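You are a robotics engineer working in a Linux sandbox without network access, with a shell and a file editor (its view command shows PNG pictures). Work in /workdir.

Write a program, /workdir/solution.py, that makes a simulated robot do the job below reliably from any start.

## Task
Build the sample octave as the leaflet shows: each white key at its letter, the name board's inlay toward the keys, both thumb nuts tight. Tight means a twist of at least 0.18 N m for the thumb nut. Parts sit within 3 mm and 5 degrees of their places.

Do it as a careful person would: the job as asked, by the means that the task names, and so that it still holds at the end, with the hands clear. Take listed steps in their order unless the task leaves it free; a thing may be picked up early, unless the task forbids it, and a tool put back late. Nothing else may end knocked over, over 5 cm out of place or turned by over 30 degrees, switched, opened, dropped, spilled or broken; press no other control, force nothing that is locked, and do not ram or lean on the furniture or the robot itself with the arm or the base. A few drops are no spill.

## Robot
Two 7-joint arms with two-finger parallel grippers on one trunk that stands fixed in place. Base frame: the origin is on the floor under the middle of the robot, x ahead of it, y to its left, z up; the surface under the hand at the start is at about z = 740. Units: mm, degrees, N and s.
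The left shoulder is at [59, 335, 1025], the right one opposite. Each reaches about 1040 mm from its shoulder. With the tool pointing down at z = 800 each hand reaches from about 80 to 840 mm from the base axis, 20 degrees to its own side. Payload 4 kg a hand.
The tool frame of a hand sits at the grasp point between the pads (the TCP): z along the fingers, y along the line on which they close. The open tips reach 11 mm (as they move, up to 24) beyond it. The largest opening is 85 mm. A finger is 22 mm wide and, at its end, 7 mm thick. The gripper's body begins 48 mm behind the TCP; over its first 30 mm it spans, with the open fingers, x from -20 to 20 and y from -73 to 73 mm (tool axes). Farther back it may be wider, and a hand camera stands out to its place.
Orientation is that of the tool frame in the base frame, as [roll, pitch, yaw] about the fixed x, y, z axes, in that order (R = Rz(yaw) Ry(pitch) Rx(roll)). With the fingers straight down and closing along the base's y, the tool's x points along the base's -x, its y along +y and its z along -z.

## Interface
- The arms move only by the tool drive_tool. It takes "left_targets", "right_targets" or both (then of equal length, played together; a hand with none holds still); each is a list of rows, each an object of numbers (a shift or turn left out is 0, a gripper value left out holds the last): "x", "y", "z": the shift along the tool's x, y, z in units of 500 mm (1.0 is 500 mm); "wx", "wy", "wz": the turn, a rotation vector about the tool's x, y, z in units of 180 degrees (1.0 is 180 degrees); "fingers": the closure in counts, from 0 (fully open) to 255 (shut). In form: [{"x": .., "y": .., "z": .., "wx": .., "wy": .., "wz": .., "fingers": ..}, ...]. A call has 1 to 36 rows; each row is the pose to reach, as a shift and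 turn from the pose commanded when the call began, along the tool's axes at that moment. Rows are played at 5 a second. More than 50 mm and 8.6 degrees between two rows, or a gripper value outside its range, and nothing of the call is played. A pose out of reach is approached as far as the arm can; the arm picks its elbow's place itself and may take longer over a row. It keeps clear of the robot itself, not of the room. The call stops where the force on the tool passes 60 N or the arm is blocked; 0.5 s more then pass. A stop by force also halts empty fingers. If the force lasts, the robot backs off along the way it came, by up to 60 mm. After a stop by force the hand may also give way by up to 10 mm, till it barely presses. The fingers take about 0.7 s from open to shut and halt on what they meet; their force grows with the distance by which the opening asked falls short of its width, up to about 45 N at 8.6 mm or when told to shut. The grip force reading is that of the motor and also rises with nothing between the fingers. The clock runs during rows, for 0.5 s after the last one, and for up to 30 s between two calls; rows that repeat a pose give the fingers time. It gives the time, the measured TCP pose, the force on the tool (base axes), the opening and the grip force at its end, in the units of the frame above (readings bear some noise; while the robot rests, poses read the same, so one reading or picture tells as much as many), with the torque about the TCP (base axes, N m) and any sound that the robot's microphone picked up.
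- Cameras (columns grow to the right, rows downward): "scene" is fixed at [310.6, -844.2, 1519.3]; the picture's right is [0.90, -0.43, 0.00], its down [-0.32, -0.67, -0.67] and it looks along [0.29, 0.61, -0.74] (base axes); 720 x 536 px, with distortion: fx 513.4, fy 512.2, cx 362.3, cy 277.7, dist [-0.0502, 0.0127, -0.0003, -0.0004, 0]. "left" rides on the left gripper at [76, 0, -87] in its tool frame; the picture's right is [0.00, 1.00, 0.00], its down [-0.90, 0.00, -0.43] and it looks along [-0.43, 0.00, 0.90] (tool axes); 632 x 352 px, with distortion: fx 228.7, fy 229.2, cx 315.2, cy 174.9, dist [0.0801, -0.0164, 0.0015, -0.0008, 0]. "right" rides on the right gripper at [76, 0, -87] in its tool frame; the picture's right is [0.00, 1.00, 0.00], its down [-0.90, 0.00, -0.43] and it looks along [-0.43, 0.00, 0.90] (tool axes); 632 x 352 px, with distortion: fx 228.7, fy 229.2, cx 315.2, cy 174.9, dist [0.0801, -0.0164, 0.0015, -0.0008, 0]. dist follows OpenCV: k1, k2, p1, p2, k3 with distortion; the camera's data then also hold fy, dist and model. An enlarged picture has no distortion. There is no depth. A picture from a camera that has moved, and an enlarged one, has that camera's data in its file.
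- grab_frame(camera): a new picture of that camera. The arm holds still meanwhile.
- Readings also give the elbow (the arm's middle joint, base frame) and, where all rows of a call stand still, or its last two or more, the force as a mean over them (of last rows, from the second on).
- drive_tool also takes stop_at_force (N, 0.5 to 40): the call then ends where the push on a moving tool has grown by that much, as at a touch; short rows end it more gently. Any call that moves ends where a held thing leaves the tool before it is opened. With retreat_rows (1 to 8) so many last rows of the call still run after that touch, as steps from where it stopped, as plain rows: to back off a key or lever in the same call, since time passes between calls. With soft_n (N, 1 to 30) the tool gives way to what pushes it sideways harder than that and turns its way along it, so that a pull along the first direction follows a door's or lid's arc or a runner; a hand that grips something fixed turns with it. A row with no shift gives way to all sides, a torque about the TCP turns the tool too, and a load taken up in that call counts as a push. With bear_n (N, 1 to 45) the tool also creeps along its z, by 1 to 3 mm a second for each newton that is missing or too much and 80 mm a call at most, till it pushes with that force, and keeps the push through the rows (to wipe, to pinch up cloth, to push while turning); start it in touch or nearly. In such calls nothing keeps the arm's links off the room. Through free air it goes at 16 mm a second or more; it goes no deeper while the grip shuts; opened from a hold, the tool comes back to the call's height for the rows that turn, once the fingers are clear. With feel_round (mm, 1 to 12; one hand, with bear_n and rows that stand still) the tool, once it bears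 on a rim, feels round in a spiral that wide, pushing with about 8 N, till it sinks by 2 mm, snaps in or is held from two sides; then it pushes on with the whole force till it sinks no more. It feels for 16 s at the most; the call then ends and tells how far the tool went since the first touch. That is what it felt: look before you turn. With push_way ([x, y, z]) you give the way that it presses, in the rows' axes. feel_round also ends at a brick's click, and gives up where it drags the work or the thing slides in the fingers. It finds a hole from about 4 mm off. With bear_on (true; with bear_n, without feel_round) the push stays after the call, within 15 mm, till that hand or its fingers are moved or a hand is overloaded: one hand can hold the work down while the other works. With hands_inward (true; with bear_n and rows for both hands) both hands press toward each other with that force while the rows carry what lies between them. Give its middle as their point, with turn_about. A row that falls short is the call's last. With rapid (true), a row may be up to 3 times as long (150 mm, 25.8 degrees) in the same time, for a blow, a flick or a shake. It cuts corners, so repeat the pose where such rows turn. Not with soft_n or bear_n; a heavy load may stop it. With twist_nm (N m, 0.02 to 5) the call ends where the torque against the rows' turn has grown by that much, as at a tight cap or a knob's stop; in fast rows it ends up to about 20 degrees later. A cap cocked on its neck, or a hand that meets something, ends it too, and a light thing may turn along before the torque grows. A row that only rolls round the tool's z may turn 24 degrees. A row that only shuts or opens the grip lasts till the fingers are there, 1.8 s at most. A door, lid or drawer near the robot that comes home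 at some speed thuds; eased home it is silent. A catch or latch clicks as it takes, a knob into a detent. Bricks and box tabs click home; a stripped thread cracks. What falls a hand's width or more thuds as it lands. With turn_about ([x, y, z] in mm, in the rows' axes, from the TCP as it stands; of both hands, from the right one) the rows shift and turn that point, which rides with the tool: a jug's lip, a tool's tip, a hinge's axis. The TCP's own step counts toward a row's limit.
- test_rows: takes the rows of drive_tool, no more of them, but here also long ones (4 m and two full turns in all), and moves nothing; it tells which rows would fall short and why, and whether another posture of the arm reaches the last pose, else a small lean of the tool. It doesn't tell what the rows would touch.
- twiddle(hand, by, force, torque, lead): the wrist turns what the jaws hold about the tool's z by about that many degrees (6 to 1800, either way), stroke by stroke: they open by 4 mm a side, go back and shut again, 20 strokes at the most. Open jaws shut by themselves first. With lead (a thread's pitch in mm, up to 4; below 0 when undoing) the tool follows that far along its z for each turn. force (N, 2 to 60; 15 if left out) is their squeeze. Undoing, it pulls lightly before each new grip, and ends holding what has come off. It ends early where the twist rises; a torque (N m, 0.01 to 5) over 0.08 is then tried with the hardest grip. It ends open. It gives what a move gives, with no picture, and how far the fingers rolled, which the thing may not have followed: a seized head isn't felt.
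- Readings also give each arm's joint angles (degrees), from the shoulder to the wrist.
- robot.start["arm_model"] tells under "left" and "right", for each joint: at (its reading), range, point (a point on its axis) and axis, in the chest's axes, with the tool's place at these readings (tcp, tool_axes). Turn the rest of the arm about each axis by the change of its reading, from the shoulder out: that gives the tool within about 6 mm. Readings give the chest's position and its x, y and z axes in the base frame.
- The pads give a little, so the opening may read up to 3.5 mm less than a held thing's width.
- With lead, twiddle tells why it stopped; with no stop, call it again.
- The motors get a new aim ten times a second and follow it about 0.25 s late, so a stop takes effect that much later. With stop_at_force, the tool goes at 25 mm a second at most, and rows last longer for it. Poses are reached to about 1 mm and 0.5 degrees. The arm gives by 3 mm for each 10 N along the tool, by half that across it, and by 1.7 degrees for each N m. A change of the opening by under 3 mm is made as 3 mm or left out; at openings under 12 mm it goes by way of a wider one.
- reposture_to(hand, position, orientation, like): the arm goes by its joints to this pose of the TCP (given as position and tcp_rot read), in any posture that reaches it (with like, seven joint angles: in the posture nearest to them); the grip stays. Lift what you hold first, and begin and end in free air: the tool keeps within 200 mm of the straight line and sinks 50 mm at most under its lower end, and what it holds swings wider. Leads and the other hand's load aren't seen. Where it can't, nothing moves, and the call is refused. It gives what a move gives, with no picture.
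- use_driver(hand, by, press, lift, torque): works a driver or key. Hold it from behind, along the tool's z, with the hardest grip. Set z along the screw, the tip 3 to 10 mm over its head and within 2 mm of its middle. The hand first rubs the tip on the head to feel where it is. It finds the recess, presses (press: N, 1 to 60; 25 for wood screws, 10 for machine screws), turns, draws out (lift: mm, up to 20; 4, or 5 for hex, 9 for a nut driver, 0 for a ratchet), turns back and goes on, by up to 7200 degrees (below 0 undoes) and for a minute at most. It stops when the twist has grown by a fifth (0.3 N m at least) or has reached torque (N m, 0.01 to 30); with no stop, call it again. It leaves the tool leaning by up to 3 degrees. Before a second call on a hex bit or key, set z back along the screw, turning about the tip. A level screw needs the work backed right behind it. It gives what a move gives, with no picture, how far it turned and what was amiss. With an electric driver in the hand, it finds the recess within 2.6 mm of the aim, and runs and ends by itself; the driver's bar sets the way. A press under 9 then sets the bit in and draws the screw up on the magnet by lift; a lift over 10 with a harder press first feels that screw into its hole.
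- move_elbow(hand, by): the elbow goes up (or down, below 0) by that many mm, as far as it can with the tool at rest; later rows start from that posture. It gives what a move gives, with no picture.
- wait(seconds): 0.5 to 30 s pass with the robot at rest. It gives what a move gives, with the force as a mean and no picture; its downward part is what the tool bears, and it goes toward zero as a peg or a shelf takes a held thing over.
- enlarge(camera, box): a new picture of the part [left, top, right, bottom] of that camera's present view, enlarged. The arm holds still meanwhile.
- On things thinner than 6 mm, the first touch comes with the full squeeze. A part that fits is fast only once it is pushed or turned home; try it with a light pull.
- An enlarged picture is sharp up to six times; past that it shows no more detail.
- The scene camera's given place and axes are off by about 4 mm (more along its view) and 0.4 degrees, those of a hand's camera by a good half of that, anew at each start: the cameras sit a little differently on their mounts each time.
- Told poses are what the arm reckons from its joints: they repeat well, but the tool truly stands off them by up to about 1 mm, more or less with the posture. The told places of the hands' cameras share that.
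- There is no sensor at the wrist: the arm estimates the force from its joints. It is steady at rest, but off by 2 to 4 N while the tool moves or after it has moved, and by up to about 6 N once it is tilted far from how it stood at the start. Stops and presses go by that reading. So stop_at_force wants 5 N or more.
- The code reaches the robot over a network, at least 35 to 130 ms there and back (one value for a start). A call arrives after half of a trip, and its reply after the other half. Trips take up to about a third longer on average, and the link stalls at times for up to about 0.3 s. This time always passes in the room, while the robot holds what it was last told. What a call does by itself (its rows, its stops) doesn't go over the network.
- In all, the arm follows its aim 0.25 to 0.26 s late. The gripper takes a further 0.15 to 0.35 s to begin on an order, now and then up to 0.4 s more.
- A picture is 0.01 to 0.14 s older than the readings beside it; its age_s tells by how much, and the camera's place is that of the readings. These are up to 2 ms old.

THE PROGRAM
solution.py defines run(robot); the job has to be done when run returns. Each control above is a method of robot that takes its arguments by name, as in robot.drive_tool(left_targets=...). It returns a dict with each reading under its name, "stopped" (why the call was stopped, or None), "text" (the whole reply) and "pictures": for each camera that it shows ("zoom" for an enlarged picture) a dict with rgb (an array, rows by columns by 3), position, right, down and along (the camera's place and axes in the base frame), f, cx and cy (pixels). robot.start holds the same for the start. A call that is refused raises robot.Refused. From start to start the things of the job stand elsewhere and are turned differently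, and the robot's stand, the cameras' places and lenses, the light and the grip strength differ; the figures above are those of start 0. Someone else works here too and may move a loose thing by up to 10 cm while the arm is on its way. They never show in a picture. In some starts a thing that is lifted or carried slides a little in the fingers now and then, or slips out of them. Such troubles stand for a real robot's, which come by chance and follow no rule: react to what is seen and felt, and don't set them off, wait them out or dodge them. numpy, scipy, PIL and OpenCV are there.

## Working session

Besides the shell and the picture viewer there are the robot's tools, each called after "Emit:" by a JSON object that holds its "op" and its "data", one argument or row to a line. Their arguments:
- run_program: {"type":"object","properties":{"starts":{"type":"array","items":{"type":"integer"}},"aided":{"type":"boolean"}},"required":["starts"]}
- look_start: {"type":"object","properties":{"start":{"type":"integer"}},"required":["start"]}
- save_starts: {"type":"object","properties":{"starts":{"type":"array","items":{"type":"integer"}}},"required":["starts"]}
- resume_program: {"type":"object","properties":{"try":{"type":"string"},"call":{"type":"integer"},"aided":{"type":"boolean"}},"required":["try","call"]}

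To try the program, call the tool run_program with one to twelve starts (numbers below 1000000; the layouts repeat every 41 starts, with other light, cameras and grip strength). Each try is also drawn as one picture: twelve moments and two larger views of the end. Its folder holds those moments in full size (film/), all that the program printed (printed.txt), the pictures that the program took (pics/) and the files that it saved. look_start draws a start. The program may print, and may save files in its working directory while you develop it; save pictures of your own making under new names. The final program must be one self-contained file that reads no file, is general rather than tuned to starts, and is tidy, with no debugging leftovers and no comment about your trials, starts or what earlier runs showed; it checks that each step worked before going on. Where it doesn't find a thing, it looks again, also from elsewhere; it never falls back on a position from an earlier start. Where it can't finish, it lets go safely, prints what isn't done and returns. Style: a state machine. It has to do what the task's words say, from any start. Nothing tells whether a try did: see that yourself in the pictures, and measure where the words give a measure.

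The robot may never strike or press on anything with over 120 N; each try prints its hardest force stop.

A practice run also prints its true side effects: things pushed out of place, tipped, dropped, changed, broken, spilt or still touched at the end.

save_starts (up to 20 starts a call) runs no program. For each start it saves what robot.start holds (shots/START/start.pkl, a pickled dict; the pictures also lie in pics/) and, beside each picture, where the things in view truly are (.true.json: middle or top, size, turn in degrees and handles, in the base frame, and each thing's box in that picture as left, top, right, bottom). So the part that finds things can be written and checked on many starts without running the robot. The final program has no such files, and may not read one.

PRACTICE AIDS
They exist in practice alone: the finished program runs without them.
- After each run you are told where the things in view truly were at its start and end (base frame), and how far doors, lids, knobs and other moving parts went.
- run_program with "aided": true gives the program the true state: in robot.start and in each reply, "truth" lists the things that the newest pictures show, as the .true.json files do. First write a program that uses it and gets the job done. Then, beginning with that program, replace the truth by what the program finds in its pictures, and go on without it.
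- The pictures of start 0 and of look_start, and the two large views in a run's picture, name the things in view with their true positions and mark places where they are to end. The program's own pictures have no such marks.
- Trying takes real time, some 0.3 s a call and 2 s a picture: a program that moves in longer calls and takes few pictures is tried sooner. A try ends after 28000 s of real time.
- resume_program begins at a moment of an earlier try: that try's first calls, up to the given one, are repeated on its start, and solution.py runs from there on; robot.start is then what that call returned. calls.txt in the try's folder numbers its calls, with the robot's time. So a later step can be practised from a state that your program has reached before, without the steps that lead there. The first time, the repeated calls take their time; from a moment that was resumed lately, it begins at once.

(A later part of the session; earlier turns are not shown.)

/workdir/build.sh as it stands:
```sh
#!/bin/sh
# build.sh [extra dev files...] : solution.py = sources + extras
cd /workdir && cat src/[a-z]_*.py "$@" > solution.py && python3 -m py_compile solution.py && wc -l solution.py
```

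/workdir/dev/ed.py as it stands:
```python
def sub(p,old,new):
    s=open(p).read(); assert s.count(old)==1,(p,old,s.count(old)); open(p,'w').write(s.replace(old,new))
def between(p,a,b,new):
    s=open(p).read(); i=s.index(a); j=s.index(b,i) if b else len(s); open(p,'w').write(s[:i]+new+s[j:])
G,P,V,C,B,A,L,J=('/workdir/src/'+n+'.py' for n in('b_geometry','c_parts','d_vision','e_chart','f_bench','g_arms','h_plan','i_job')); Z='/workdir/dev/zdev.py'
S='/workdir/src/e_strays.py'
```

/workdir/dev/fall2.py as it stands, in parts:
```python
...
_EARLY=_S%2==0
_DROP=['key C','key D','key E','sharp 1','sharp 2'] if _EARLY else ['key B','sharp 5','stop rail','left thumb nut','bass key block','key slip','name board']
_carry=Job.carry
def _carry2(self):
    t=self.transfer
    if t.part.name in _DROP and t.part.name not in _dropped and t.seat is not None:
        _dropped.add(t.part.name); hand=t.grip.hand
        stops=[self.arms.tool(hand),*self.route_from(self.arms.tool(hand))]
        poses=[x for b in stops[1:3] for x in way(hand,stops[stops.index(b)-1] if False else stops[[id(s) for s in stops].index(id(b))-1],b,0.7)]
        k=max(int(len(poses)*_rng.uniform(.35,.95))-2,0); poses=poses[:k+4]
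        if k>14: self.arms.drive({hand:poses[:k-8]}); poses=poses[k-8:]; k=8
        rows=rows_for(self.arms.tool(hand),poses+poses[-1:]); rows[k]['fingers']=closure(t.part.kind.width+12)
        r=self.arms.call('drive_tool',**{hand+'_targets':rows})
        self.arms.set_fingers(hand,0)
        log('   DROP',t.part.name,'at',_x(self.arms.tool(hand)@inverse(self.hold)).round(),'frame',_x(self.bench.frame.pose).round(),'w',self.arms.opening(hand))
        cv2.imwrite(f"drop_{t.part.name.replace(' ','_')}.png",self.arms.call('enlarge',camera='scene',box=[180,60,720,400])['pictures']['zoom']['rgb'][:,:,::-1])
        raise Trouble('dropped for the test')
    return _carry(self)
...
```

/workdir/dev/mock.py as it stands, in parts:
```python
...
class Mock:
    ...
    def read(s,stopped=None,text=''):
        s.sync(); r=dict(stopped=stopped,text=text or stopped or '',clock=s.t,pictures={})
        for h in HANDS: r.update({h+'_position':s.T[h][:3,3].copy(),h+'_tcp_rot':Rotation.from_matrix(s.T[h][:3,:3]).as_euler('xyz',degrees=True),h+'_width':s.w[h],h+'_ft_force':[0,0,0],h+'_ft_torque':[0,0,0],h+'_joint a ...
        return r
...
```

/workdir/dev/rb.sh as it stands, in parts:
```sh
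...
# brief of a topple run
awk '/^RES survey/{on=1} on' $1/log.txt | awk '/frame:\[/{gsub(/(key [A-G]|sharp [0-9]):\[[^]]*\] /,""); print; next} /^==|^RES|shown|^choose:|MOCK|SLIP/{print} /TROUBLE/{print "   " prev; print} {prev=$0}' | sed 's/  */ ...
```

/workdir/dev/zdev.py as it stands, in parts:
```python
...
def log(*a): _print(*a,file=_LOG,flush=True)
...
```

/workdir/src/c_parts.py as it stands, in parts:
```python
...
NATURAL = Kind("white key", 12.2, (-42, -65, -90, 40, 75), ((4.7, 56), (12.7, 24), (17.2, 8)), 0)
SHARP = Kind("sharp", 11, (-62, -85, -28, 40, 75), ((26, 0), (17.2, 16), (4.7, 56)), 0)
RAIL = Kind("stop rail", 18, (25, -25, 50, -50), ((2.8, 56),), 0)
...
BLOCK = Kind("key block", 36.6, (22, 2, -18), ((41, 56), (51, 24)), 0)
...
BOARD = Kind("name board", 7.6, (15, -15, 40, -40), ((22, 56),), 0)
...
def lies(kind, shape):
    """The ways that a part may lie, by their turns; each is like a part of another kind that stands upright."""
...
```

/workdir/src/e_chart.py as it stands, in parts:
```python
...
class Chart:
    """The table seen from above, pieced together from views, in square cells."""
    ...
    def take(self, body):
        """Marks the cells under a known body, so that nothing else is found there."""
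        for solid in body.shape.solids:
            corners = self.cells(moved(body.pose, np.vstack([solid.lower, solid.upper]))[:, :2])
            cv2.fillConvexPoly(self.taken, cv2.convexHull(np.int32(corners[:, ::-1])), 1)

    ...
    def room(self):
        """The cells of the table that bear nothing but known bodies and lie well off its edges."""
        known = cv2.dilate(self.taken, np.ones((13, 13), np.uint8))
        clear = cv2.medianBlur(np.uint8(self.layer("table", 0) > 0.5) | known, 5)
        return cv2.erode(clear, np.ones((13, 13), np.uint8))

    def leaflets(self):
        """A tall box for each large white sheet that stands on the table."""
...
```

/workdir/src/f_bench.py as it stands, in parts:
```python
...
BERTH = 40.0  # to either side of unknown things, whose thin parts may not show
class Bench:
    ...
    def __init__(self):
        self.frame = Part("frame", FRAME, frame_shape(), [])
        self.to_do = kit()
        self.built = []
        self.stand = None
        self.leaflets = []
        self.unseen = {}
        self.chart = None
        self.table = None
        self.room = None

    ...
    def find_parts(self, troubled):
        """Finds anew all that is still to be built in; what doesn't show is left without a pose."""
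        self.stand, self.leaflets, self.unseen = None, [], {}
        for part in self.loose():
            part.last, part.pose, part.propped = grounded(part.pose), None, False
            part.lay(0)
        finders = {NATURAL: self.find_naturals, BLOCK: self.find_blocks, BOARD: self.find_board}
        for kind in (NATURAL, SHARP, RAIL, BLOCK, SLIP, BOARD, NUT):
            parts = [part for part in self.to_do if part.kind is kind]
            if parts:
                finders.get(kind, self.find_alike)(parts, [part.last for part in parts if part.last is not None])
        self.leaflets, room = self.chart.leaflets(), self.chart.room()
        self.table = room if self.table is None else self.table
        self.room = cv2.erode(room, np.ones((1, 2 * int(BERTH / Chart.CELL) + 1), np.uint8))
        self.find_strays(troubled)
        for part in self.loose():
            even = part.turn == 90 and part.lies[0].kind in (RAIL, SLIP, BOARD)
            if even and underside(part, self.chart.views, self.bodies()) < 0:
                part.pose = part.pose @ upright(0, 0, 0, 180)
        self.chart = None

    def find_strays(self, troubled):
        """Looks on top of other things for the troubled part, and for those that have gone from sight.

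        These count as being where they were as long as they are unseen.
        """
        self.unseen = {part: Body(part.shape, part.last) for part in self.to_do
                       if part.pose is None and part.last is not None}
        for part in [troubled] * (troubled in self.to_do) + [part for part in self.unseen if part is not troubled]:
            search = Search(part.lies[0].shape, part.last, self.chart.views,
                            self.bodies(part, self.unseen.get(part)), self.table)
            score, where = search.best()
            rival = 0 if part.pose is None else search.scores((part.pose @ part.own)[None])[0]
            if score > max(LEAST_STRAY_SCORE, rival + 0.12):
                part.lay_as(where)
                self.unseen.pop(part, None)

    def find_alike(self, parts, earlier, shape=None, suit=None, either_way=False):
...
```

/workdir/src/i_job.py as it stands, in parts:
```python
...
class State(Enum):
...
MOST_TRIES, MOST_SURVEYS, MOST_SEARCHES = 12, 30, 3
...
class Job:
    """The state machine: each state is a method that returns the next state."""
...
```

```bash
cd /workdir; grep -E 'TROUBLE|SLIP|stray|PROPPED|DROP|^==|no way|^survey|Not done|   off|   call' runs/035_start124/log.txt | sed 's/  */ /g' | cut -c1-210
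```

```text
== key G left at [603.32 105.52 -2.78] grip [-42. 0. 36.71] z [ 0. 0. -1.] flip False cost 2.0 to [260. 120. 87.22] table 0 cpu 14.0
choose: there is no way to take the key C
survey call 144 t=251 pic 505
 stray [329. 22. 30.] last [541. 77. 1.] score 0.59 [541.2 64.2 744.5 -88.7 -0.5 1.1]
== key C left at [541.75 78.16 1.77] grip [-13. 2.7 39.1] z [ 0. 0. -1.] flip False cost 0.0 to [540.97 103.15 1.77] table 0 cpu 12.1
 off 201 left 10 [ 2.26 -4.04 -3.6 ] [-0.5 0.1 0.49] F [0.4, -6.4, 12.0] J [15.5, 48.2, -17.1, 89.7, 17.7, 44.5, -41.3]
 off 203 left 11 [-1.8 3.7 -6.6] [ 0.4 -0.4 -0.1] F [-0.9, -1.3, 0.1] J [14.1, 38.3, -19.3, 83.6, 13.5, 60.7, -37.9]
survey call 204 t=372 pic 538
 stray [329. 22. 30.] last [543. 99. 1.] score 0.80 [542. 91.8 745.1 -90. -3.7 4.1]
== key C left at [541.29 104.64 4.96] grip [-42. 0. 24.5] z [ 0. 0. -1.] flip False cost 0.0 to [ 523.83 -6.01 -151.23] table 0 cpu 1.3 turn -90 right [40. 0. 28.71] [ 0. 0. -1.] to [380. 240. 135.]
 off 253 right 12 [-1.7 -1.2 -2.2] [ 0.33 -0.2 0.39] F [-1.2, -0.6, -0.5] J [-17.4, 14.6, 14.5, 94.1, -10.0, 63.8, 34.6]
survey call 284 t=514 pic 576
 stray [329. 22. 30.] last [380. 240. 135.] score 0.79 [377.7 241.1 739.4 0.7 0.9 135. ]
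== key C left at [378.18 241.31 135.04] grip [-42. 0. 28.71] z [ 0. 0. -1.] flip True cost 0.0 to [521.26 12.88 0.95] seat 0 cpu 1.1
 DROP key C at [513. 44. 844. 0. -0. 15.] frame [343. -65. 740. 0. -0. 1.] w 0.0
survey call 349 t=619 pic 611
 stray [329. 22. 30.] last [513. 44. 15.] score 0.69 [497.4 74.2 779.3 -0.3 2.1 30. ]
 frame:[342 -65 1] key C:[497 74 30] PROPPED [497. 74. 779. -0. 2. 30.] key D:[ 659 -247 0] key E:[ 590 -459 0] sharp 1:[682 154 -1] sharp 2:[654 238 1] key F:[ 573 -366 2] key G:[259 120 87] key A:[613 281 1] 
== key C left at [497.4 74.18 29.96] grip [-42. 0. 28.71] z [ 0. 0. -1.] flip False cost 0.0 to [380. 240. -60.03] table 0 cpu 1.2
survey call 417 t=728 pic 648
 stray [329. 22. 30.] last [380. 240. -60.] score 0.82 [378.5 240.2 740. 0.2 0.5 -59.8]
== key C left at [378.53 240.07 -59.62] grip [-42. 0. 28.71] z [ 0. 0. -1.] flip False cost 0.0 to [521.24 12.86 0.87] seat 0 cpu 1.5
 off 482 left 6 [ 0.4 0.4 -3. ] [ 0.1 -0.4 0. ] F [-0.5, -2.3, -0.2] J [45.3, 39.8, 14.2, 84.9, -10.8, 56.9, -29.3]
== key D right at [ 659.4 -246.8 0.58] grip [-42. 0. 28.71] z [ 0. 0. -1.] flip False cost 0.0 to [522.61 -15.42 0.82] seat 0 cpu 0.5
 DROP key D at [522. -16. 840. -0. -0. 1.] frame [343. -65. 740. 0. 0. 1.] w 0.0
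survey call 499 t=862 pic 689
 stray [329. 22. 30.] last [522. -16. 1.] score 0.69 [560.7 -67.2 808.8 -89.1 9.2 10.8]
 frame:[343 -65 1] key D:[558 -55 1]/-90 PROPPED [558. -55. 798. 0. 13. 1.] key E:[ 591 -459 0] sharp 1:[682 154 -1] sharp 2:[655 238 1] key F:[ 573 -366 2] key G:[259 120 87] key A:[614 282 1] key B:[ 662 -330
== key D right at [558.03 -54.59 1.08] grip [-42. 0. 24.5] z [ 0. 0. -1.] flip False cost 2.0 to [553. 6.01 0. ] table 0 cpu 0.9 turn -90 left [-90.04 0. 28.94] [ 0.14 0. -0.99] to [ 540. -240. 0.]
survey call 576 t=991 pic 727
 stray [329. 22. 30.] last [ 540. -240. 0.] score 0.81 [ 537.3 -240.6 739.3 0.1 0.2 -0.1]
== key D right at [ 537.47 -240.69 -0.17] grip [-42. 0. 28.71] z [ 0. 0. -1.] flip False cost 0.0 to [521.7 -15.36 0.9 ] seat 0 cpu 0.5
== key E right at [ 590.33 -459.57 -0.47] grip [75. 0. 28.71] z [ 0. 0. -1.] flip False cost 12.0 to [523.15 -43.58 0.97] seat 0 cpu 0.2
 off 646 right 14 [-2.13 -0.32 -3.21] [ 0.3 -0.2 0.13] F [0.5, -1.0, -1.0] J [-6.2, 53.4, 13.9, 63.6, -12.6, 64.6, 19.5]
 DROP key E at [523. -43. 841. -0. 0. 1.] frame [343. -65. 740. 0. 0. 1.] w 0.0
survey call 659 t=1128 pic 768
 stray [329. 22. 30.] last [523. -43. 1.] score 0.70 [ 541.4 -105.6 821.2 -112.5 11.1 11.3]
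 frame:[343 -65 1] key E:[ 537 -100 0]/-90 PROPPED [ 537. -100. 802. -23. 13. 0.] sharp 1:[682 154 -1] sharp 2:[654 238 1] key F:[ 573 -365 0] key G:[259 120 87] key A:[613 282 1] key B:[ 662 -331 0] sharp 3:[ 
== key E left at [ 537.25 -100.23 0.08] grip [-42. 0. 24.5] z [ 0. 0. -1.] flip False cost 0.0 to [ 523.83 -6.01 -151.23] table 0 cpu 0.7 turn -90 right [40. 0. 28.71] [ 0. 0. -1.] to [380. 240. 135.]
survey call 739 t=1270 pic 806
 stray [329. 22. 30.] last [380. 240. 135.] score 0.82 [378.2 240.3 739.2 0.3 1. 134.8]
== key E left at [378.58 240.63 134.83] grip [-42. 0. 28.71] z [ 0. 0. -1.] flip True cost 0.0 to [522.09 -43.38 0.9 ] seat 0 cpu 0.9
== sharp 1 left at [681.79 153.67 -1.22] grip [-62. 0. 50.06] z [ 0. 0. -1.] flip False cost 0.0 to [542.59 -1.4 0.64] seat 3 cpu 0.6
 DROP sharp 1 at [543. -1. 842. 0. 0. 1.] frame [345. -65. 740. 0. 0. 1.] w 0.0
survey call 822 t=1404 pic 847
 stray [278. 12. 37.] last [543. -1. 1.] score 0.85 [579.8 133.6 745.7 91.3 1. 0.7]
== sharp 1 left at [580.19 121.3 1.05] grip [-28. 0. 24.53] z [ 0. 0. -1.] flip False cost 0.0 to [545.15 0.21 0. ] table 0 cpu 0.4 turn 90 right [-85. 0. 50.06] [ 0. 0. -1.] to [540. 120. 0.]
 off 894 right 5 [0.2 0.4 4.54] [ 0. 0.2 -0.1] F [0.0, -1.5, 5.3] J [52.9, 53.2, 8.5, 70.8, -8.0, 56.3, -43.3]
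 off 896 right 6 [-0.1 -0.1 -3.7] [ 0. -0. 0.] F [0.4, -0.5, 0.4] J [53.0, 48.9, 8.8, 68.1, -7.3, 63.4, -43.9]
survey call 899 t=1535 pic 884
 stray [278. 12. 37.] last [540. 120. 0.] score 0.72 [537.4 120.2 738.2 -0. 0.6 -0. ]
== sharp 1 left at [537.62 120.13 -0.02] grip [-62. 0. 50.06] z [ 0. 0. -1.] flip False cost 0.0 to [539.63 -1. 0.84] seat 3 cpu 1.2
== sharp 2 left at [654.68 238.34 0.81] grip [-62. 0. 50.06] z [ 0. 0. -1.] flip False cost 0.0 to [540.67 -29.23 0.79] seat 3 cpu 0.4
 DROP sharp 2 at [547. -14. 842. -0. 0. 1.] frame [343. -65. 740. 0. 0. 1.] w 0.0
survey call 980 t=1660 pic 925
 stray [278. 12. 37.] last [547. -14. 1.] score 0.63 [579.9 76. 739.6 0.9 0.7 0.9]
== sharp 2 left at [579.95 75.54 0.91] grip [-62. 0. 50.06] z [ 0. 0. -1.] flip False cost 0.0 to [539.85 -28.99 0.91] seat 3 cpu 0.6
 off 1030 left 16 [-1.86 -1.96 1.34] [-0.1 -0. 0.51] F [-1.1, -1.5, 0.3] J [47.1, 42.1, 30.3, 87.1, -23.8, 57.3, -10.6]
 SLIP sharp 2 at [ 0.5 -0.46 20.54]
 call 1035 drive_tool stopped in row 4 (left hand): the held thing left the tool; the commanded pose is now the 
 TROUBLE stopped in row 4 (left hand): the held thing left the tool; the commanded pose is now the measured one
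survey call 1038 t=1749 pic 959
 stray [278. 12. 37.] last [582. 76. 1.] score 0.65 [579.7 75.9 739.8 0.2 0.5 0.9]
== sharp 2 left at [579.77 75.86 0.87] grip [-62. 0. 50.06] z [ 0. 0. -1.] flip False cost 0.0 to [539.82 -28.88 0.92] seat 3 cpu 0.8
Not done: key F, key G, key A, key B, sharp 3, sharp 4, sharp 5, stop rail, left thumb nut, right thumb nut, bass key block, treble key block, key slip, name board
```

```bash
cd /workdir && python3 - <<'EOF'
exec(open('dev/ed.py').read())
sub(B,'''        self.leaflets, room = self.chart.leaflets(), self.chart.room()
        self.table = room if self.table is None else self.table
        self.room = cv2.erode(room, np.ones((1, 2 * int(BERTH / Chart.CELL) + 1), np.uint8))
''','''        self.leaflets = self.chart.leaflets()
''')
sub(B,'''        self.chart = None

    def find_strays''','''        room, self.chart = self.chart.room(), None
        self.table = room if self.table is None else self.table
        self.room = cv2.erode(room, np.ones((1, 2 * int(BERTH / Chart.CELL) + 1), np.uint8))

    def find_strays''')
sub(B,'''                self.unseen.pop(part, None)
''','''                self.chart.take(part)
                self.unseen.pop(part, None)
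''')
EOF
ls -l --time-style=full-iso runs/035_start124/st*_{survey,choose}.pkl | awk '{print $7, $9}' | sort | cut -c1-8,19- | head -40; ls -l --time-style=full-iso runs/034_start12*/log.txt | awk '{print $7,$9}'; grep -o "rss.*" runs/035_start124/log.txt | tr '\n' ' '; uptime
```

```text
01:14:16 runs/035_start124/st0127_choose.pkl
01:15:24 runs/035_start124/st0144_choose.pkl
01:15:41 runs/035_start124/st0144_survey.pkl
01:19:09 runs/035_start124/st0192_choose.pkl
01:20:09 runs/035_start124/st0204_survey.pkl
01:23:08 runs/035_start124/st0252_choose.pkl
01:24:52 runs/035_start124/st0284_survey.pkl
01:27:29 runs/035_start124/st0332_choose.pkl
01:28:49 runs/035_start124/st0349_survey.pkl
01:31:49 runs/035_start124/st0397_choose.pkl
01:33:15 runs/035_start124/st0417_survey.pkl
01:36:19 runs/035_start124/st0465_choose.pkl
01:37:54 runs/035_start124/st0484_choose.pkl
01:38:49 runs/035_start124/st0499_survey.pkl
01:42:03 runs/035_start124/st0547_choose.pkl
01:44:08 runs/035_start124/st0576_survey.pkl
01:47:01 runs/035_start124/st0624_choose.pkl
01:48:34 runs/035_start124/st0645_choose.pkl
01:49:16 runs/035_start124/st0659_survey.pkl
01:51:47 runs/035_start124/st0707_choose.pkl
01:53:39 runs/035_start124/st0739_survey.pkl
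01:55:57 runs/035_start124/st0787_choose.pkl
01:57:11 runs/035_start124/st0807_choose.pkl
01:57:46 runs/035_start124/st0822_survey.pkl
02:00:13 runs/035_start124/st0870_choose.pkl
02:01:50 runs/035_start124/st0899_survey.pkl
02:04:05 runs/035_start124/st0947_choose.pkl
02:05:04 runs/035_start124/st0966_choose.pkl
02:05:34 runs/035_start124/st0980_survey.pkl
02:08:23 runs/035_start124/st1028_choose.pkl
02:09:08 runs/035_start124/st1038_survey.pkl
02:11:36 runs/035_start124/st1086_choose.pkl
00:19:39.295908006 runs/034_start124/log.txt
00:48:10.899831139 runs/034_start126/log.txt
00:54:13.822151540 runs/034_start128/log.txt
rss 582 cpu 146.2 rss 582 cpu 132.6 rss 582 cpu 109.9 rss 582 cpu 111.7 rss 582 cpu 123.7 rss 603 cpu 117.1 rss 608 cpu 106.2 rss 608 cpu 84.4 rss 608 cpu 82.6 rss 608 cpu 92.6 rss 616 cpu 86.4 rss 616 cpu 119.7 rss 616 cpu 99.4  02:17:05 up 17:30,  0 users,  load average: 0.02, 0.25, 0.37
```

```bash
cd /workdir && python3 - <<'EOF'
exec(open('dev/ed.py').read())
F='/workdir/dev/fall2.py'
sub(F,"['key B','sharp 5','stop rail','left thumb nut','bass key block','key slip','name board']","[['key B','sharp 5'][_S//2%2],'stop rail','left thumb nut','right thumb nut',['bass key block','treble key block'][_S//2%2],'key slip','name board']")
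sub(F,"uniform(.35,.95)","uniform(.2,.9)")
open(F,'a').write('''_finish=Job.finish
def _finish2(self):
    b=self.bench
    if b.to_do and not _EARLY and self.surveys<MOST_SURVEYS:
        p=b.to_do.pop(0); log('GAVE UP',p.name); b.unseen.pop(p,None)
        if not p.is_nut and p.lies[0].kind in (NATURAL,SHARP,RAIL): b.to_do=[q for q in b.to_do if not q.is_nut and q.lies[0].kind is not RAIL]
        if p.lies[0].kind is BLOCK: b.to_do=[q for q in b.to_do if q.lies[0].kind is not BOARD]
        self.searches=0; self.transfer=None
        return State.CHOOSE
    return _finish(self)
Job.finish=_finish2
MOST_TRIES=6; MOST_SURVEYS=15
''')
EOF
./build.sh dev/zdev.py dev/fall2.py
```

```text
2299 solution.py
```

Emit:
{"op": "run_program", "data": {
  "starts": [125,127,129,131]
}}

```text
start 125: the program ran to its end; ended at 1465 s after 894 calls; force stops 0; side effects: none; picture: runs/036_start125/film.png
truly, at the start (base frame, mm): sample key frame middle [636.0, -118.0, 783.0], turned -86.0 degrees; natural key middle [547.0, 146.0, 755.0], turned -90.0 degrees; sharp key middle [690.0, 107.0, 759.0], turned -90.0 degrees; natural key middle [631.0, -291.0, 755.0], turned -89.0 degrees; sharp key middle [656.0, -330.0, 759.0], turned -90.0 degrees; natural key middle [662.0, -504.0, 755.0], turned -91.0 degrees; natural key middle [617.0, -422.0, 755.0], turned -94.0 degrees; sharp key middle [692.0, 183.0, 759.0], turned -90.0 degrees; natural key middle [624.0, 67.0, 755.0], turned -89.0 degrees; sharp key middle [666.0, -467.0, 759.0], turned -90.0 degrees; natural key middle [679.0, 237.0, 755.0], turned -92.0 degrees; sharp key middle [653.0, 283.0, 759.0], turned -87.0 degrees; natural key middle [618.0, -368.0, 755.0], turned -91.0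 degrees; bass key block middle [566.0, 350.0, 784.0], turned -93.0 degrees; treble key block middle [545.0, -572.0, 784.0], turned -98.0 degrees; key slip middle [815.0, 396.0, 757.0], turned 177.0 degrees
truly, at the end (base frame, mm): sample key frame middle [480.0, -119.0, 783.0], turned -86.0 degrees; natural key middle [472.0, -48.0, 791.0], turned -86.0 degrees; sharp key middle [499.0, -56.0, 795.0], turned -86.0 degrees; natural key middle [474.0, -72.0, 791.0], turned -86.0 degrees; sharp key middle [504.0, -125.0, 795.0], turned -86.0 degrees; natural key middle [476.0, -95.0, 791.0], turned -86.0 degrees; natural key middle [478.0, -119.0, 791.0], turned -86.0 degrees; sharp key middle [508.0, -179.0, 795.0], turned -86.0 degrees; natural key middle [480.0, -142.0, 791.0], turned -86.0 degrees; sharp key middle [506.0, -152.0, 795.0], turned -86.0 degrees; natural key middle [482.0, -166.0, 791.0], turned -86.0 degrees; sharp key middle [501.0, -84.0, 795.0], turned -86.0 degrees; natural key middle [525.0, -273.0, 751.0], turned -144.0 degrees; bass key block middle [392.0, -22.0, 800.0], turned -85.0 degrees; treble key block middle [408.0, -228.0, 800.0], turned -86.0 degrees; key slip middle [304.0, -132.0, 773.0], turned 94.0 degrees
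('The octave is built.',)

start 127: the program ran to its end; ended at 2217 s after 1116 calls; force stops 0; side effects: none; picture: runs/036_start127/film.png
truly, at the start (base frame, mm): sample key frame middle [644.0, -155.0, 783.0], turned -90.0 degrees; natural key middle [691.0, 107.0, 755.0], turned -89.0 degrees; sharp key middle [676.0, 62.0, 759.0], turned -94.0 degrees; natural key middle [531.0, -329.0, 755.0], turned -86.0 degrees; sharp key middle [666.0, -382.0, 759.0], turned -90.0 degrees; natural key middle [660.0, -560.0, 755.0], turned -90.0 degrees; natural key middle [659.0, -468.0, 755.0], turned -92.0 degrees; sharp key middle [674.0, 155.0, 759.0], turned -90.0 degrees; natural key middle [620.0, 8.0, 755.0], turned -87.0 degrees; sharp key middle [625.0, -513.0, 759.0], turned -89.0 degrees; natural key middle [695.0, 200.0, 755.0], turned -94.0 degrees; sharp key middle [656.0, 251.0, 759.0], turned -90.0 degrees; natural key middle [640.0, -422.0, 755.0], turned -90.0 degrees; bass key block middle [554.0, 297.0, 784.0], turned -89.0 degrees; treble key block middle [547.0, -623.0, 784.0], turned -79.0 degrees; key slip middle [503.0, 365.0, 757.0], turned -5.0 degrees
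truly, at the end (base frame, mm): sample key frame middle [437.0, -156.0, 783.0], turned -90.0 degrees; natural key middle [435.0, -85.0, 791.0], turned -90.0 degrees; sharp key middle [461.0, -94.0, 795.0], turned -90.0 degrees; natural key middle [434.0, -109.0, 791.0], turned -90.0 degrees; sharp key middle [460.0, -123.0, 795.0], turned -90.0 degrees; natural key middle [434.0, -132.0, 791.0], turned -90.0 degrees; natural key middle [434.0, -156.0, 791.0], turned -90.0 degrees; sharp key middle [460.0, -191.0, 795.0], turned -90.0 degrees; natural key middle [434.0, -179.0, 791.0], turned -90.0 degrees; sharp key middle [460.0, -165.0, 795.0], turned -90.0 degrees; natural key middle [435.0, -203.0, 791.0], turned -90.0 degrees; sharp key middle [460.0, -218.0, 795.0], turned -90.0 degrees; natural key middle [434.0, -227.0, 791.0], turned -90.0 degrees; bass key block middle [357.0, -53.0, 800.0], turned -90.0 degrees; treble key block middle [356.0, -259.0, 800.0], turned -90.0 degrees; key slip middle [260.0, -156.0, 773.0], turned -90.0 degrees
('The octave is built.',)

start 129: the program ran to its end; ended at 2259 s after 1433 calls; force stops 0; side effects: none; picture: runs/036_start129/film.png
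truly, at the start (base frame, mm): sample key frame middle [644.0, -56.0, 783.0], turned -89.0 degrees; natural key middle [618.0, 189.0, 755.0], turned -90.0 degrees; sharp key middle [666.0, 152.0, 759.0], turned -90.0 degrees; natural key middle [584.0, -222.0, 755.0], turned -91.0 degrees; sharp key middle [675.0, -278.0, 759.0], turned -93.0 degrees; natural key middle [635.0, -451.0, 755.0], turned -91.0 degrees; natural key middle [633.0, -384.0, 755.0], turned -90.0 degrees; sharp key middle [637.0, 246.0, 759.0], turned -92.0 degrees; natural key middle [672.0, 111.0, 755.0], turned -91.0 degrees; sharp key middle [666.0, -417.0, 759.0], turned -90.0 degrees; natural key middle [640.0, 289.0, 755.0], turned -90.0 degrees; sharp key middle [626.0, 334.0, 759.0], turned -88.0 degrees; natural key middle [626.0, -327.0, 755.0], turned -87.0 degrees; bass key block middle [535.0, 398.0, 784.0], turned -98.0 degrees; treble key block middle [564.0, -520.0, 784.0], turned -87.0 degrees; key slip middle [594.0, 462.0, 757.0], turned 3.0 degrees
truly, at the end (base frame, mm): sample key frame middle [510.0, -57.0, 783.0], turned -89.0 degrees; natural key middle [508.0, 14.0, 791.0], turned -89.0 degrees; sharp key middle [535.0, -119.0, 795.0], turned -89.0 degrees; natural key middle [507.0, -10.0, 791.0], turned -89.0 degrees; sharp key middle [533.0, 5.0, 795.0], turned -89.0 degrees; natural key middle [508.0, -34.0, 791.0], turned -89.0 degrees; natural key middle [508.0, -57.0, 791.0], turned -89.0 degrees; sharp key middle [534.0, -92.0, 795.0], turned -89.0 degrees; natural key middle [508.0, -81.0, 791.0], turned -89.0 degrees; sharp key middle [533.0, -24.0, 795.0], turned -89.0 degrees; natural key middle [509.0, -104.0, 791.0], turned -89.0 degrees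; sharp key middle [534.0, -65.0, 795.0], turned -89.0 degrees; natural key middle [510.0, -127.0, 791.0], turned -89.0 degrees; bass key block middle [428.0, 45.0, 800.0], turned -89.0 degrees; treble key block middle [432.0, -161.0, 800.0], turned -89.0 degrees; key slip middle [333.0, -60.0, 773.0], turned 91.0 degrees
('Not done:', 'name board')

start 131: the program ran to its end; ended at 2255 s after 1267 calls; force stops 0; side effects: none; picture: runs/036_start131/film.png
truly, at the start (base frame, mm): sample key frame middle [637.0, -59.0, 783.0], turned -87.0 degrees; natural key middle [646.0, 204.0, 755.0], turned -90.0 degrees; sharp key middle [626.0, 159.0, 759.0], turned -87.0 degrees; natural key middle [570.0, -235.0, 755.0], turned -92.0 degrees; sharp key middle [666.0, -282.0, 759.0], turned -90.0 degrees; natural key middle [716.0, -466.0, 755.0], turned -87.0 degrees; natural key middle [647.0, -365.0, 755.0], turned -88.0 degrees; sharp key middle [666.0, 242.0, 759.0], turned -90.0 degrees; natural key middle [652.0, 105.0, 755.0], turned -90.0 degrees; sharp key middle [644.0, -421.0, 759.0], turned -90.0 degrees; natural key middle [789.0, 282.0, 755.0], turned 89.0 degrees; sharp key middle [715.0, 321.0, 759.0], turned -91.0 degrees; natural key middle [649.0, -319.0, 755.0], turned -90.0 degrees; bass key block middle [459.0, 383.0, 784.0], turned -89.0 degrees; treble key block middle [543.0, -529.0, 784.0], turned -87.0 degrees; key slip middle [600.0, 431.0, 757.0], turned 1.0 degrees
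truly, at the end (base frame, mm): sample key frame middle [511.0, -61.0, 783.0], turned -88.0 degrees; natural key middle [507.0, 9.0, 791.0], turned -88.0 degrees; sharp key middle [537.0, -122.0, 795.0], turned -88.0 degrees; natural key middle [508.0, -14.0, 791.0], turned -88.0 degrees; sharp key middle [533.0, 1.0, 795.0], turned -88.0 degrees; natural key middle [509.0, -38.0, 791.0], turned -88.0 degrees; natural key middle [509.0, -61.0, 791.0], turned -87.0 degrees; sharp key middle [537.0, -95.0, 795.0], turned -88.0 degrees; natural key middle [510.0, -85.0, 791.0], turned -88.0 degrees; sharp key middle [534.0, -27.0, 795.0], turned -88.0 degrees; natural key middle [511.0, -108.0, 791.0], turned -88.0 degrees; sharp key middle [535.0, -68.0, 795.0], turned -88.0 degrees; natural key middle [513.0, -132.0, 791.0], turned -87.0 degrees; bass key block middle [427.0, 38.0, 800.0], turned -88.0 degrees; treble key block middle [435.0, -167.0, 800.0], turned -88.0 degrees; key slip middle [335.0, -69.0, 773.0], turned -88.0 degrees
('The octave is built.',)
```

```bash
cd /workdir; for s in 125 127 129 131; do echo "=== $s"; grep -E 'TROUBLE|SLIP|stray|PROPPED|DROP|^==|no way|^survey|Not done|GAVE|off its seat' runs/036_start$s/log.txt | sed -n '/DROP/,$p' | sed -E 's/  */ /g; s/\[ /[/g; s/ \]/]/g; s/([0-9]{2})\.[0-9]*/\1/g; s/ z \[0. 0. -1.\]//g; s/ flip False//; s/ cpu [0-9.]*//; s/frame:.*\b((key|sharp|stop|left|right|bass|treble|name)[^:]*:[^:]*PROPPED \[[^]]*\]).*/\1/' | cut -c1-170; done
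```

```text
=== 125
 DROP key B at [497 -193 853 -0. -0. 4.] frame [312 -131 740 0. 0. 4.] w 0.0
survey call 229 t=405 pic 87
 stray [329 22 30] last [497 -193 4.] score 0.73 [536 -255 746 90 2.2 2.2]
== key B right at [537 -267 3.24] grip [-42 0. 28] cost 2.0 to [523 6.01 151] table 0 turn 90 left [40 0. 28] [0. 0. -1.] to [540 80 180]
 TROUBLE the hand met something on its way to the key B
survey call 284 t=486 pic 120
 stray [329 22 30] last [537 -269 3.] score 0.81 [537 -255 745 89 2.1 2.3]
== key B right at [538 -267 2.99] grip [-42 0. 28] cost 2.0 to [523 6.01 151] table 0 turn 90 left [40 0. 28] [0. 0. -1.] to [540 80 180]
 TROUBLE the hand met something on its way to the key B
survey call 339 t=569 pic 153
 stray [329 22 30] last [538 -269 3.] score 0.79 [537 -256 746 90 2.3 2.1]
== key B right at [537 -269 2.7] grip [-42 0. 28] cost 2.0 to [523 6.01 151] table 0 turn 90 left [40 0. 28] [0. 0. -1.] to [540 80 180]
 TROUBLE the hand met something on its way to the key B
survey call 396 t=658 pic 186
 stray [329 22 30] last [537 -269 3.] score 0.73 [537 -255 746 89 2.3 2.2]
== key B right at [537 -268 2.72] grip [-42 0. 28] cost 2.0 to [523 6.01 151] table 0 turn 90 left [40 0. 28] [0. 0. -1.] to [540 80 180]
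 TROUBLE the hand met something on its way to the key B
survey call 453 t=751 pic 219
 stray [329 22 30] last [537 -269 3.] score 0.82 [537 -256 745 89 2.3 2.2]
== key B right at [538 -267 3.04] grip [-42 0. 28] cost 2.0 to [523 6.01 151] table 0 turn 90 left [40 0. 28] [0. 0. -1.] to [540 80 180]
 TROUBLE the hand met something on its way to the key B
survey call 508 t=833 pic 252
 stray [329 22 30] last [537 -269 3.] score 0.78 [537 -255 746 90 2.3 2.2]
GAVE UP key B
== sharp 3 right at [661 -328 0.01] grip [-62 0. 50] cost 0.0 to [509 -124 4.42] seat 3
== sharp 4 right at [671 -465 -0.1] grip [-62 0. 50] cost 0.0 to [511 -151 4.29] seat 3
== sharp 5 left at [697 183 0.01] grip [-62 0. 50] cost 0.0 to [513 -178 4.3] seat 3
== bass key block left at [565 350 -3.08] grip [22 0. 73] cost 2.0 to [391 -22 4.41] seat 0
 DROP bass key block at [452 106 824 -0. 0. 2.] frame [312 -132 740 0. 0. 4.] w 0.0
survey call 627 t=1030 pic 305
 stray [177 36 88] last [452 106 2.] score 0.88 [478 173 739 0.2 -0.1 4.]
== bass key block left at [478 173 3.98] grip [22 0. 73] cost 2.0 to [391 -21 4.34] seat 0
== treble key block right at [544 -571 -8.36] grip [22 0. 63] cost 0.0 to [407 -226 4.43] seat 0
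== key slip left at [815 396 177] grip [-29 -0. 50] z [-0.28 0. -0.96] flip True cost 8.3 to [700 400 -175] table 0
== key slip left at [700 400 -175] grip [-30 0. 50] flip True cost 3.0 to [303 -131 94] seat 10
 DROP key slip at [487 128 866 -0. 0. 137] frame [311 -131 740 0. 0. 4.] w 0.0
survey call 743 t=1223 pic 356
 stray [242 12 34] last [487 128 137] score 0.91 [521 171 772 55 171 -0.4]
== key slip left at [521 171 -36] grip [30 0. 50] cost 0.0 to [304 -131 -85] seat 10
== name board left at [765 341 -179] grip [-14 -0. 46] z [-0.14 0. -0.99] flip True cost 5.7 to [468 -119 94] seat 0
 DROP name board at [656 177 864 -0. -0. 149] frame [311 -132 740 0. 0. 4.] w 0.0
survey call 824 t=1353 pic 397
 stray [181 8. 44] last [656 177 149] score 0.66 [703 246 738 -0.5 0.2 -17]
== name board left at [703 247 162] grip [-15 0. 46] flip True cost 3.0 to [469 -118 94] seat 0
=== 127
 DROP sharp 5 at [601 75 842 0. -0. -0.] frame [266 -155 740 0. 0. 0.] w 0.0
survey call 295 t=520 pic 109
 stray [278 12 37] last [601 75 -0.] score 0.76 [635 159 740 1.1 0.4 0.3]
== sharp 5 left at [635 159 0.33] grip [-62 0. 50] cost 0.0 to [463 -217 -0.08] seat 3
== stop rail right at [687 -698 7.64] grip [24 0. 27] z [0.28 0. -0.96] cost 5.3 to [538 -155 90] seat 0
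 DROP stop rail at [629 -506 846 -0. -0. 37] frame [266 -156 740 0. 0. 0.] w 0.0
survey call 379 t=661 pic 150
 stray [235 18 16] last [629 -506 37] score 0.61 [723 -633 750 -84 -47 47]
== stop rail right at [718 -631 60] grip [-50 0. 25] z [0.27 -0.07 -0.96] cost 14 to [729 -639 45] table 0
survey call 436 t=750 pic 183
 stray [235 18 16] last [729 -639 45] score 0.62 [733 -644 749 98 26 22]
== stop rail right at [737 -650 31] grip [24 0. 26] z [0.41 -0. -0.91] flip True cost 9.0 to [540 6.97 166] table 0 turn 90 left [-50 0. 26] [0. 0. -1.] to [540 40 -162]
survey call 513 t=885 pic 220
 stray [235 18 16] last [540 40 -163] score 0.92 [539 40 739 0.1 -1.3 -162]
== stop rail right at [539 40 -162] grip [-25 0. 26] flip True cost 3.0 to [537 -155 -90] seat 0
== left thumb nut right at [684 -617 -5.47] grip [0. 0. 26] cost 0.0 to [540 -53 -0.17] seat 0
 DROP left thumb nut at [617 -352 846 0. -0. -3.] frame [268 -156 740 0. 0. -0.] w 0.0
survey call 597 t=1022 pic 261
 stray [28 28 15] last [617 -352 -3.] score 0.73 [639 -445 739 0.4 0.3 52]
== left thumb nut right at [639 -445 -6.36] grip [0. 0. 26] cost 0.0 to [537 -53 -0.12] seat 0
== right thumb nut right at [863 -533 -5.78] grip [-0.33 0. 28] z [0.41 0. -0.91] cost 8.0 to [740 -520 -5.78] table 0
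== right thumb nut right at [740 -520 -5.78] grip [0. 0. 26] cost 0.0 to [539 -258 0.] seat 0
 DROP right thumb nut at [548 -270 848 0. -0. -0.] frame [267 -155 740 0. 0. 0.] w 0.0
survey call 697 t=1345 pic 306
 stray [28 28 15] last [548 -270 -0.] score 0.60 [596 -335 738 -1. -2. 13]
== right thumb nut right at [595 -335 -1.15] grip [0. 0. 26] cost 0.0 to [537 -258 -0.1] seat 0
== bass key block left at [553 296 1.35] grip [22 0. 73] cost 2.0 to [356 -53 -0.35] seat 0
== treble key block right at [545 -622 11] grip [22 0. 73] cost 2.0 to [355 -258 0.06] seat 0
 DROP treble key block at [452 -440 825 0. -0. 5.] frame [267 -156 740 0. 0. 0.] w 0.0
survey call 804 t=1689 pic 353
 stray [177 36 88] last [452 -440 5.] score 0.84 [490 -512 739 -0.1 0.6 0.5]
== treble key block right at [490 -512 0.56] grip [22 0. 73] cost 2.0 to [354 -258 -0.14] seat 0
== key slip left at [502 364 175] grip [-30 0. 50] flip True cost 3.0 to [258 -154 89] seat 10
 DROP key slip at [338 29 865 -0. 0. 119] frame [267 -154 740 0. 0. -0.] w 0.0
survey call 887 t=1831 pic 394
 stray [242 12 34] last [338 29 119] score 0.86 [367 92 737 0.5 1.4 129]
== key slip right at [368 92 129] grip [30 0. 50] cost 0.0 to [258 -155 89] seat 10
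== name board left at [773 310 -169] grip [-14 -0. 46] z [-0.14 0. -0.99] flip True cost 5.7 to [425 -156 89] seat 0
 DROP name board at [434 -143 861 -0. -0. 92] frame [267 -156 740 0. 0. -0.] w 0.0
survey call 971 t=1973 pic 435
 stray [181 8. 44] last [434 -143 92] score 0.64 [467 -40 785 -93 51 -79]
 name board:[489 -39 96]/90 PROPPED [489 -39 780 -18 23 96]
== name board left at [488 -39 96] grip [15 0. 22] flip True cost 0.0 to [538 -2.72 11] table 0 turn 90 right [-40 0. 46] [0. 0. -1.] to [540 40 0.]
survey call 1048 t=2111 pic 472
 stray [181 8. 44] last [540 40 0.] score 0.64 [539 39 739 0.3 0.1 0.3]
== name board right at [539 39 0.34] grip [15 0. 46] cost 0.0 to [424 -156 89] seat 0
=== 129
 DROP key B at [572 -219 854 -0. -0. 2.] frame [341 -59 740 0. 0. 1.] w 0.0
survey call 438 t=699 pic 199
 stray [329 22 30] last [572 -219 2.] score 0.85 [617 -296 740 -0.3 0.1 3.]
== key B right at [617 -296 3.01] grip [-42 0. 28] cost 0.0 to [522 -132 0.87] seat 0
== sharp 3 left at [630 334 1.8] grip [40 0. 41] cost 11 to [539 -64 0.9] seat 9.2
== sharp 4 left at [641 246 -1.99] grip [-62 0. 50] cost 0.0 to [539 -91 0.87] seat 3
== sharp 5 left at [670 152 -0.06] grip [-62 0. 50] cost 0.0 to [539 -118 0.88] seat 3
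== treble key block right at [563 -519 3.27] grip [22 0. 63] cost 0.0 to [540 -480 3.27] table 0
== stop rail right at [570 -585 -179] grip [-25 0. 26] flip True cost 3.0 to [612 -55 -89] seat 0
 DROP stop rail at [580 -387 845 0. -0. -145] frame [341 -59 740 0. 0. 1.] w 0.0
survey call 590 t=939 pic 262
 stray [235 18 16] last [580 -387 -145] score 0.88 [471 -360 740 2.1 0.8 30]
== stop rail right at [471 -361 29] grip [25 0. 26] cost 0.0 to [612 -55 90] seat 0
== left thumb nut right at [795 -578 1.69] grip [-0.01 0. 27] z [0.28 0. -0.96] cost 5.3 to [740 -520 1.69] table 0
== left thumb nut right at [740 -520 1.69] grip [0. 0. 26] cost 0.0 to [612 46 0.85] seat 0
 SLIP left thumb nut at [-0.64 0.09 103]
 TROUBLE stopped in row 5 (right hand): the held thing left the tool; the commanded pose is now the measured one
survey call 685 t=1083 pic 307
 stray [28 28 15] last [740 -520 -1.] score 0.74 [741 -574 736 -2. 1. -13]
== left thumb nut right at [742 -574 -1.94] grip [2.2 10 24] z [-0. -0.74 -0.67] flip True cost 16 to [742 -574 -1.94] table 0 turn 180 right [-22 -2.2 24] [0.67 0. -0.74
== left thumb nut right at [740 -520 43] grip [2.56 0. 24] z [0.14 0. -0.99] cost 2.7 to [700 -520 90] table 0
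== left thumb nut right at [700 -520 90] grip [9.8 0. 25] z [-0.64 0. -0.77] cost 14 to [700 -520 90] table 0 turn 90 right [-11 0. 23] [0.77 0. -0.64] to [700 -520 45]
== left thumb nut right at [700 -520 45] grip [0. 0. 26] cost 0.0 to [610 48 45] seat 0
 DROP left thumb nut at [617 0. 848 0. 0. 46] frame [341 -59 740 -0. -0. 1.] w 0.0
survey call 795 t=1254 pic 355
 stray [28 28 15] last [617 0. 46] score 0.38 [661 -67 809 5.2 117 -127]
 left thumb nut:[661 -82 -88]/90 PROPPED [661 -82 797 -6. -1. -88]
GAVE UP left thumb nut
== right thumb nut right at [806 -515 -6.78] grip [-0.01 0. 27] z [0.28 0. -0.96] cost 5.3 to [740 -520 -6.78] table 0
== right thumb nut right at [740 -520 -6.78] grip [0. 0. 26] cost 0.0 to [614 -157 0.87] seat 0
 DROP right thumb nut at [619 -174 847 -0. 0. 1.] frame [341 -59 740 -0. -0. 1.] w 0.0
survey call 873 t=1368 pic 394
 stray [28 28 15] last [619 -174 1.] score 0.70 [653 -295 755 -20 177 -0.4]
== right thumb nut right at [653 -295 -3.74] grip [2.2 -10 24] z [0. 0.74 -0.67] cost 16 to [653 -295 -3.74] table 0 turn 180 right [-22 2.2 24] [0.67 -0. -0.74] to [660 
== right thumb nut right at [660 -320 -48] grip [2.5 0. 24] cost 0.0 to [660 -320 90] table 0
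== right thumb nut right at [660 -320 90] grip [13 -0. 24] z [-0.74 0. -0.67] flip True cost 16 to [660 -320 90] table 0 turn 90 right [-10 -0. 26] [0.67 0. -0.74] to [70
 SLIP right thumb nut at [-1.15 -0.28 20]
 TROUBLE stopped in row 4 (right hand): the held thing left the tool; the commanded pose is now the measured one
survey call 963 t=1508 pic 436
 stray [28 28 15] last [662 -321 91] score 0.52 [669 -335 751 -99 -7.5 72]
== right thumb nut left at [658 -326 140] grip [13 -0. 24] z [-0.74 0. -0.67] flip True cost 16 to [658 -326 140] table 0 turn 90 left [-10 -0. 26] [0.67 0. -0.74] to [42
 SLIP right thumb nut at [8.48 34 19]
 TROUBLE stopped in row 8 (left hand): the held thing left the tool; the commanded pose is now the measured one
survey call 1027 t=1606 pic 471
 stray [28 28 15] last [434 -279 -146] score 0.69 [464 -253 739 2.8 -0.2 -164]
GAVE UP right thumb nut
== bass key block left at [533 398 -8.18] grip [22 0. 73] cost 2.0 to [427 44 0.94] seat 0
 DROP bass key block at [440 89 824 0. 0. -0.] frame [341 -59 740 -0. -0. 1.] w 0.0
survey call 1092 t=1705 pic 506
 stray [177 36 88] last [440 89 -0.] score 0.90 [454 163 738 0.2 0.3 -8.]
== bass key block left at [455 162 -8.06] grip [22 0. 73] cost 2.0 to [427 44 0.89] seat 0
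== treble key block right at [539 -479 2.99] grip [22 0. 73] cost 2.0 to [430 -161 0.83] seat 0
== key slip left at [593 461 -176] grip [-30 0. 50] flip True cost 3.0 to [332 -58 90] seat 10
 DROP key slip at [377 42 864 0. 0. 108] frame [341 -58 740 0. 0. 1.] w 0.0
survey call 1193 t=1868 pic 553
 stray [242 12 34] last [377 42 108] score 0.61 [399 110 799 -79 -74 105]
 key slip:[385 101 -65]/90 PROPPED [385 101 795 -18 -23 -65]
== key slip right at [384 101 -65] grip [-30 0. 23] flip True cost 3.0 to [540 4.38 166] table 0 turn 90 left [30 0. 50] [0. 0. -1.] to [580 120 -180]
survey call 1273 t=2000 pic 591
 stray [242 12 34] last [580 120 -180] score 0.83 [577 120 738 -0.1 1.4 179]
== key slip left at [577 121 -0.14] grip [30 0. 50] cost 0.0 to [333 -59 -89] seat 10
== name board left at [868 369 -168] grip [-14 -0. 48] z [-0.41 0. -0.91] flip True cost 11 to [498 -56 90] seat 0
 DROP name board at [527 -21 861 -0. 0. 99] frame [340 -58 740 0. 0. 1.] w 0.0
survey call 1355 t=2130 pic 632
 stray [181 8. 44] last [527 -21 99] score 0.65 [576 96 779 60 -73 -44]
 name board:[555 91 -79]/90 PROPPED [555 91 775 -13 -19 -79]
== name board left at [555 91 -78] grip [15 0. 22] cost 2.0 to [540 -2.72 0.] table 0 turn 90 right [-40 0. 46] [0. 0. -1.] to [580 120 0.]
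survey call 1433 t=2259 pic 670
 name board:[580 120 0] PROPPED [580 120 740 0. 0. 0.]
Not done: name board
=== 131
 DROP sharp 5 at [558 -76 841 -0. -0. 2.] frame [343 -68 740 0. 0. 2.] w 0.0
survey call 344 t=596 pic 139
 stray [278 12 37] last [558 -76 2.] score 0.48 [585 17 806 -1. 4.6 3.]
 sharp 5:[585 18 3] PROPPED [585 18 806 -1. 5. 3.]
== sharp 5 left at [585 17 3.02] grip [-62 0. 50] cost 0.0 to [580 120 2.99] table 0
survey call 412 t=697 pic 176
 stray [278 12 37] last [580 120 3.] score 0.72 [581 119 739 -0.6 0.4 3.1]
== sharp 5 right at [581 120 3.25] grip [-62 0. 50] cost 0.0 to [543 -122 2.3] seat 3
== stop rail right at [672 -589 5.31] grip [25 0. 26] cost 0.0 to [615 -57 92] seat 0
 DROP stop rail at [628 -225 847 0. -0. 65] frame [343 -68 740 0. 0. 2.] w 0.0
survey call 495 t=828 pic 217
 stray [235 18 16] last [628 -225 65] score 0.87 [640 -313 740 -1.7 -1. 51]
== stop rail right at [640 -313 51] grip [25 0. 26] cost 0.0 to [614 -57 92] seat 0
== left thumb nut right at [743 -526 1.85] grip [0.06 0. 26] z [0.14 0. -0.99] cost 2.7 to [740 -520 1.85] table 0
== left thumb nut right at [740 -520 1.85] grip [0. 0. 26] cost 0.0 to [612 45 2.07] seat 0
 DROP left thumb nut at [658 -159 848 0. -0. 2.] frame [344 -67 740 0. 0. 2.] w 0.0
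survey call 591 t=976 pic 262
 stray [28 28 15] last [658 -159 2.] score 0.77 [671 -228 739 -0.5 0.9 23]
== left thumb nut right at [671 -228 0.33] grip [0. 0. 26] cost 0.0 to [610 45 2.26] seat 0
== right thumb nut right at [807 -529 -1.07] grip [-0.01 0. 27] z [0.28 0. -0.96] cost 5.3 to [740 -520 -1.07] table 0
== right thumb nut right at [740 -520 -1.07] grip [0. 0. 26] cost 0.0 to [618 -159 2.06] seat 0
 DROP right thumb nut at [694 -385 847 0. 0. -1.] frame [343 -67 740 0. 0. 2.] w 0.0
survey call 691 t=1292 pic 307
 stray [28 28 15] last [694 -385 -1.] score 0.75 [725 -501 737 0.1 -3. -10]
== right thumb nut right at [724 -501 -3.32] grip [2.2 10 24] z [-0. -0.74 -0.67] flip True cost 16 to [724 -501 -3.32] table 0 turn 180 right [-22 -2.2 24] [0.67 0. -0.7
== right thumb nut right at [700 -400 86] grip [9.8 0. 25] z [-0.64 0. -0.77] cost 14 to [700 -400 86] table 0 turn 90 right [-11 0. 23] [0.77 0. -0.64] to [700 -400 86]
 TROUBLE drive_tool was refused: row 1 steps farther than a row can; nothing moved
 TROUBLE the right arm fell short
GAVE UP right thumb nut
== bass key block left at [458 383 1.36] grip [22 0. 73] cost 2.0 to [427 38 2.35] seat 0
== treble key block right at [543 -528 2.91] grip [22 0. 73] cost 2.0 to [435 -166 2.41] seat 0
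 DROP treble key block at [512 -423 823 -0. 0. 2.] frame [343 -68 740 0. 0. 2.] w 0.0
survey call 793 t=1460 pic 352
 stray [177 36 88] last [512 -423 2.] score 0.72 [534 -541 759 90 4.7 5.2]
== treble key block right at [537 -572 6.28] grip [-22 0. 18] cost 0.0 to [529 3.82 151] table 0 turn 90 left [21 0. 63] [-0.14 0. -0.99] to [420 160 180]
survey call 874 t=1603 pic 390
 stray [177 36 88] last [420 160 180] score 0.88 [420 159 738 -1.4 -0.1 179]
== treble key block right at [420 159 179] grip [22 0. 73] cost 2.0 to [436 -167 2.4] seat 0
== key slip left at [599 431 -178] grip [-30 0. 50] flip True cost 3.0 to [335 -67 92] seat 10
 DROP key slip at [341 -53 865 0. 0. 94] frame [343 -68 740 0. 0. 2.] w 0.0
survey call 960 t=1750 pic 431
 stray [242 12 34] last [341 -53 94] score 0.90 [234 -49 743 -73 49 -54]
== key slip left at [250 -42 -68] grip [30 0. 23] cost 0.0 to [540 -4.38 0.] table 0 turn 90 right [-30 0. 50] [0. 0. -1.] to [580 120 0.]
survey call 1036 t=1876 pic 469
 stray [242 12 34] last [580 120 0.] score 0.89 [583 120 738 -0. 2. -179]
== key slip right at [583 119 -179] grip [30 0. 50] cost 0.0 to [335 -68 92] seat 10
== name board left at [855 385 -162] grip [-14 -0. 48] z [-0.41 0. -0.91] flip True cost 11 to [501 -61 92] seat 0
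 DROP name board at [527 -24 862 -0. -0. 100] frame [343 -67 740 0. 0. 2.] w 0.0
survey call 1120 t=2015 pic 510
 stray [181 8. 44] last [527 -24 100] score 0.55 [581 68 782 58 -75 -42]
 name board:[560 63 -79]/90 PROPPED [560 63 778 -16 -22 -79]
== name board left at [559 62 -78] grip [-15 0. 22] cost 3.0 to [540 -2.72 0.] table 0 turn 90 right [40 0. 46] [0. 0. -1.] to [500 120 0.]
survey call 1198 t=2146 pic 548
 stray [181 8. 44] last [500 120 0.] score 0.65 [499 119 738 0.2 0.4 -0.3]
== name board left at [499 119 179] grip [-40 0. 46] flip True cost 9.0 to [501 -61 92] seat 0
```

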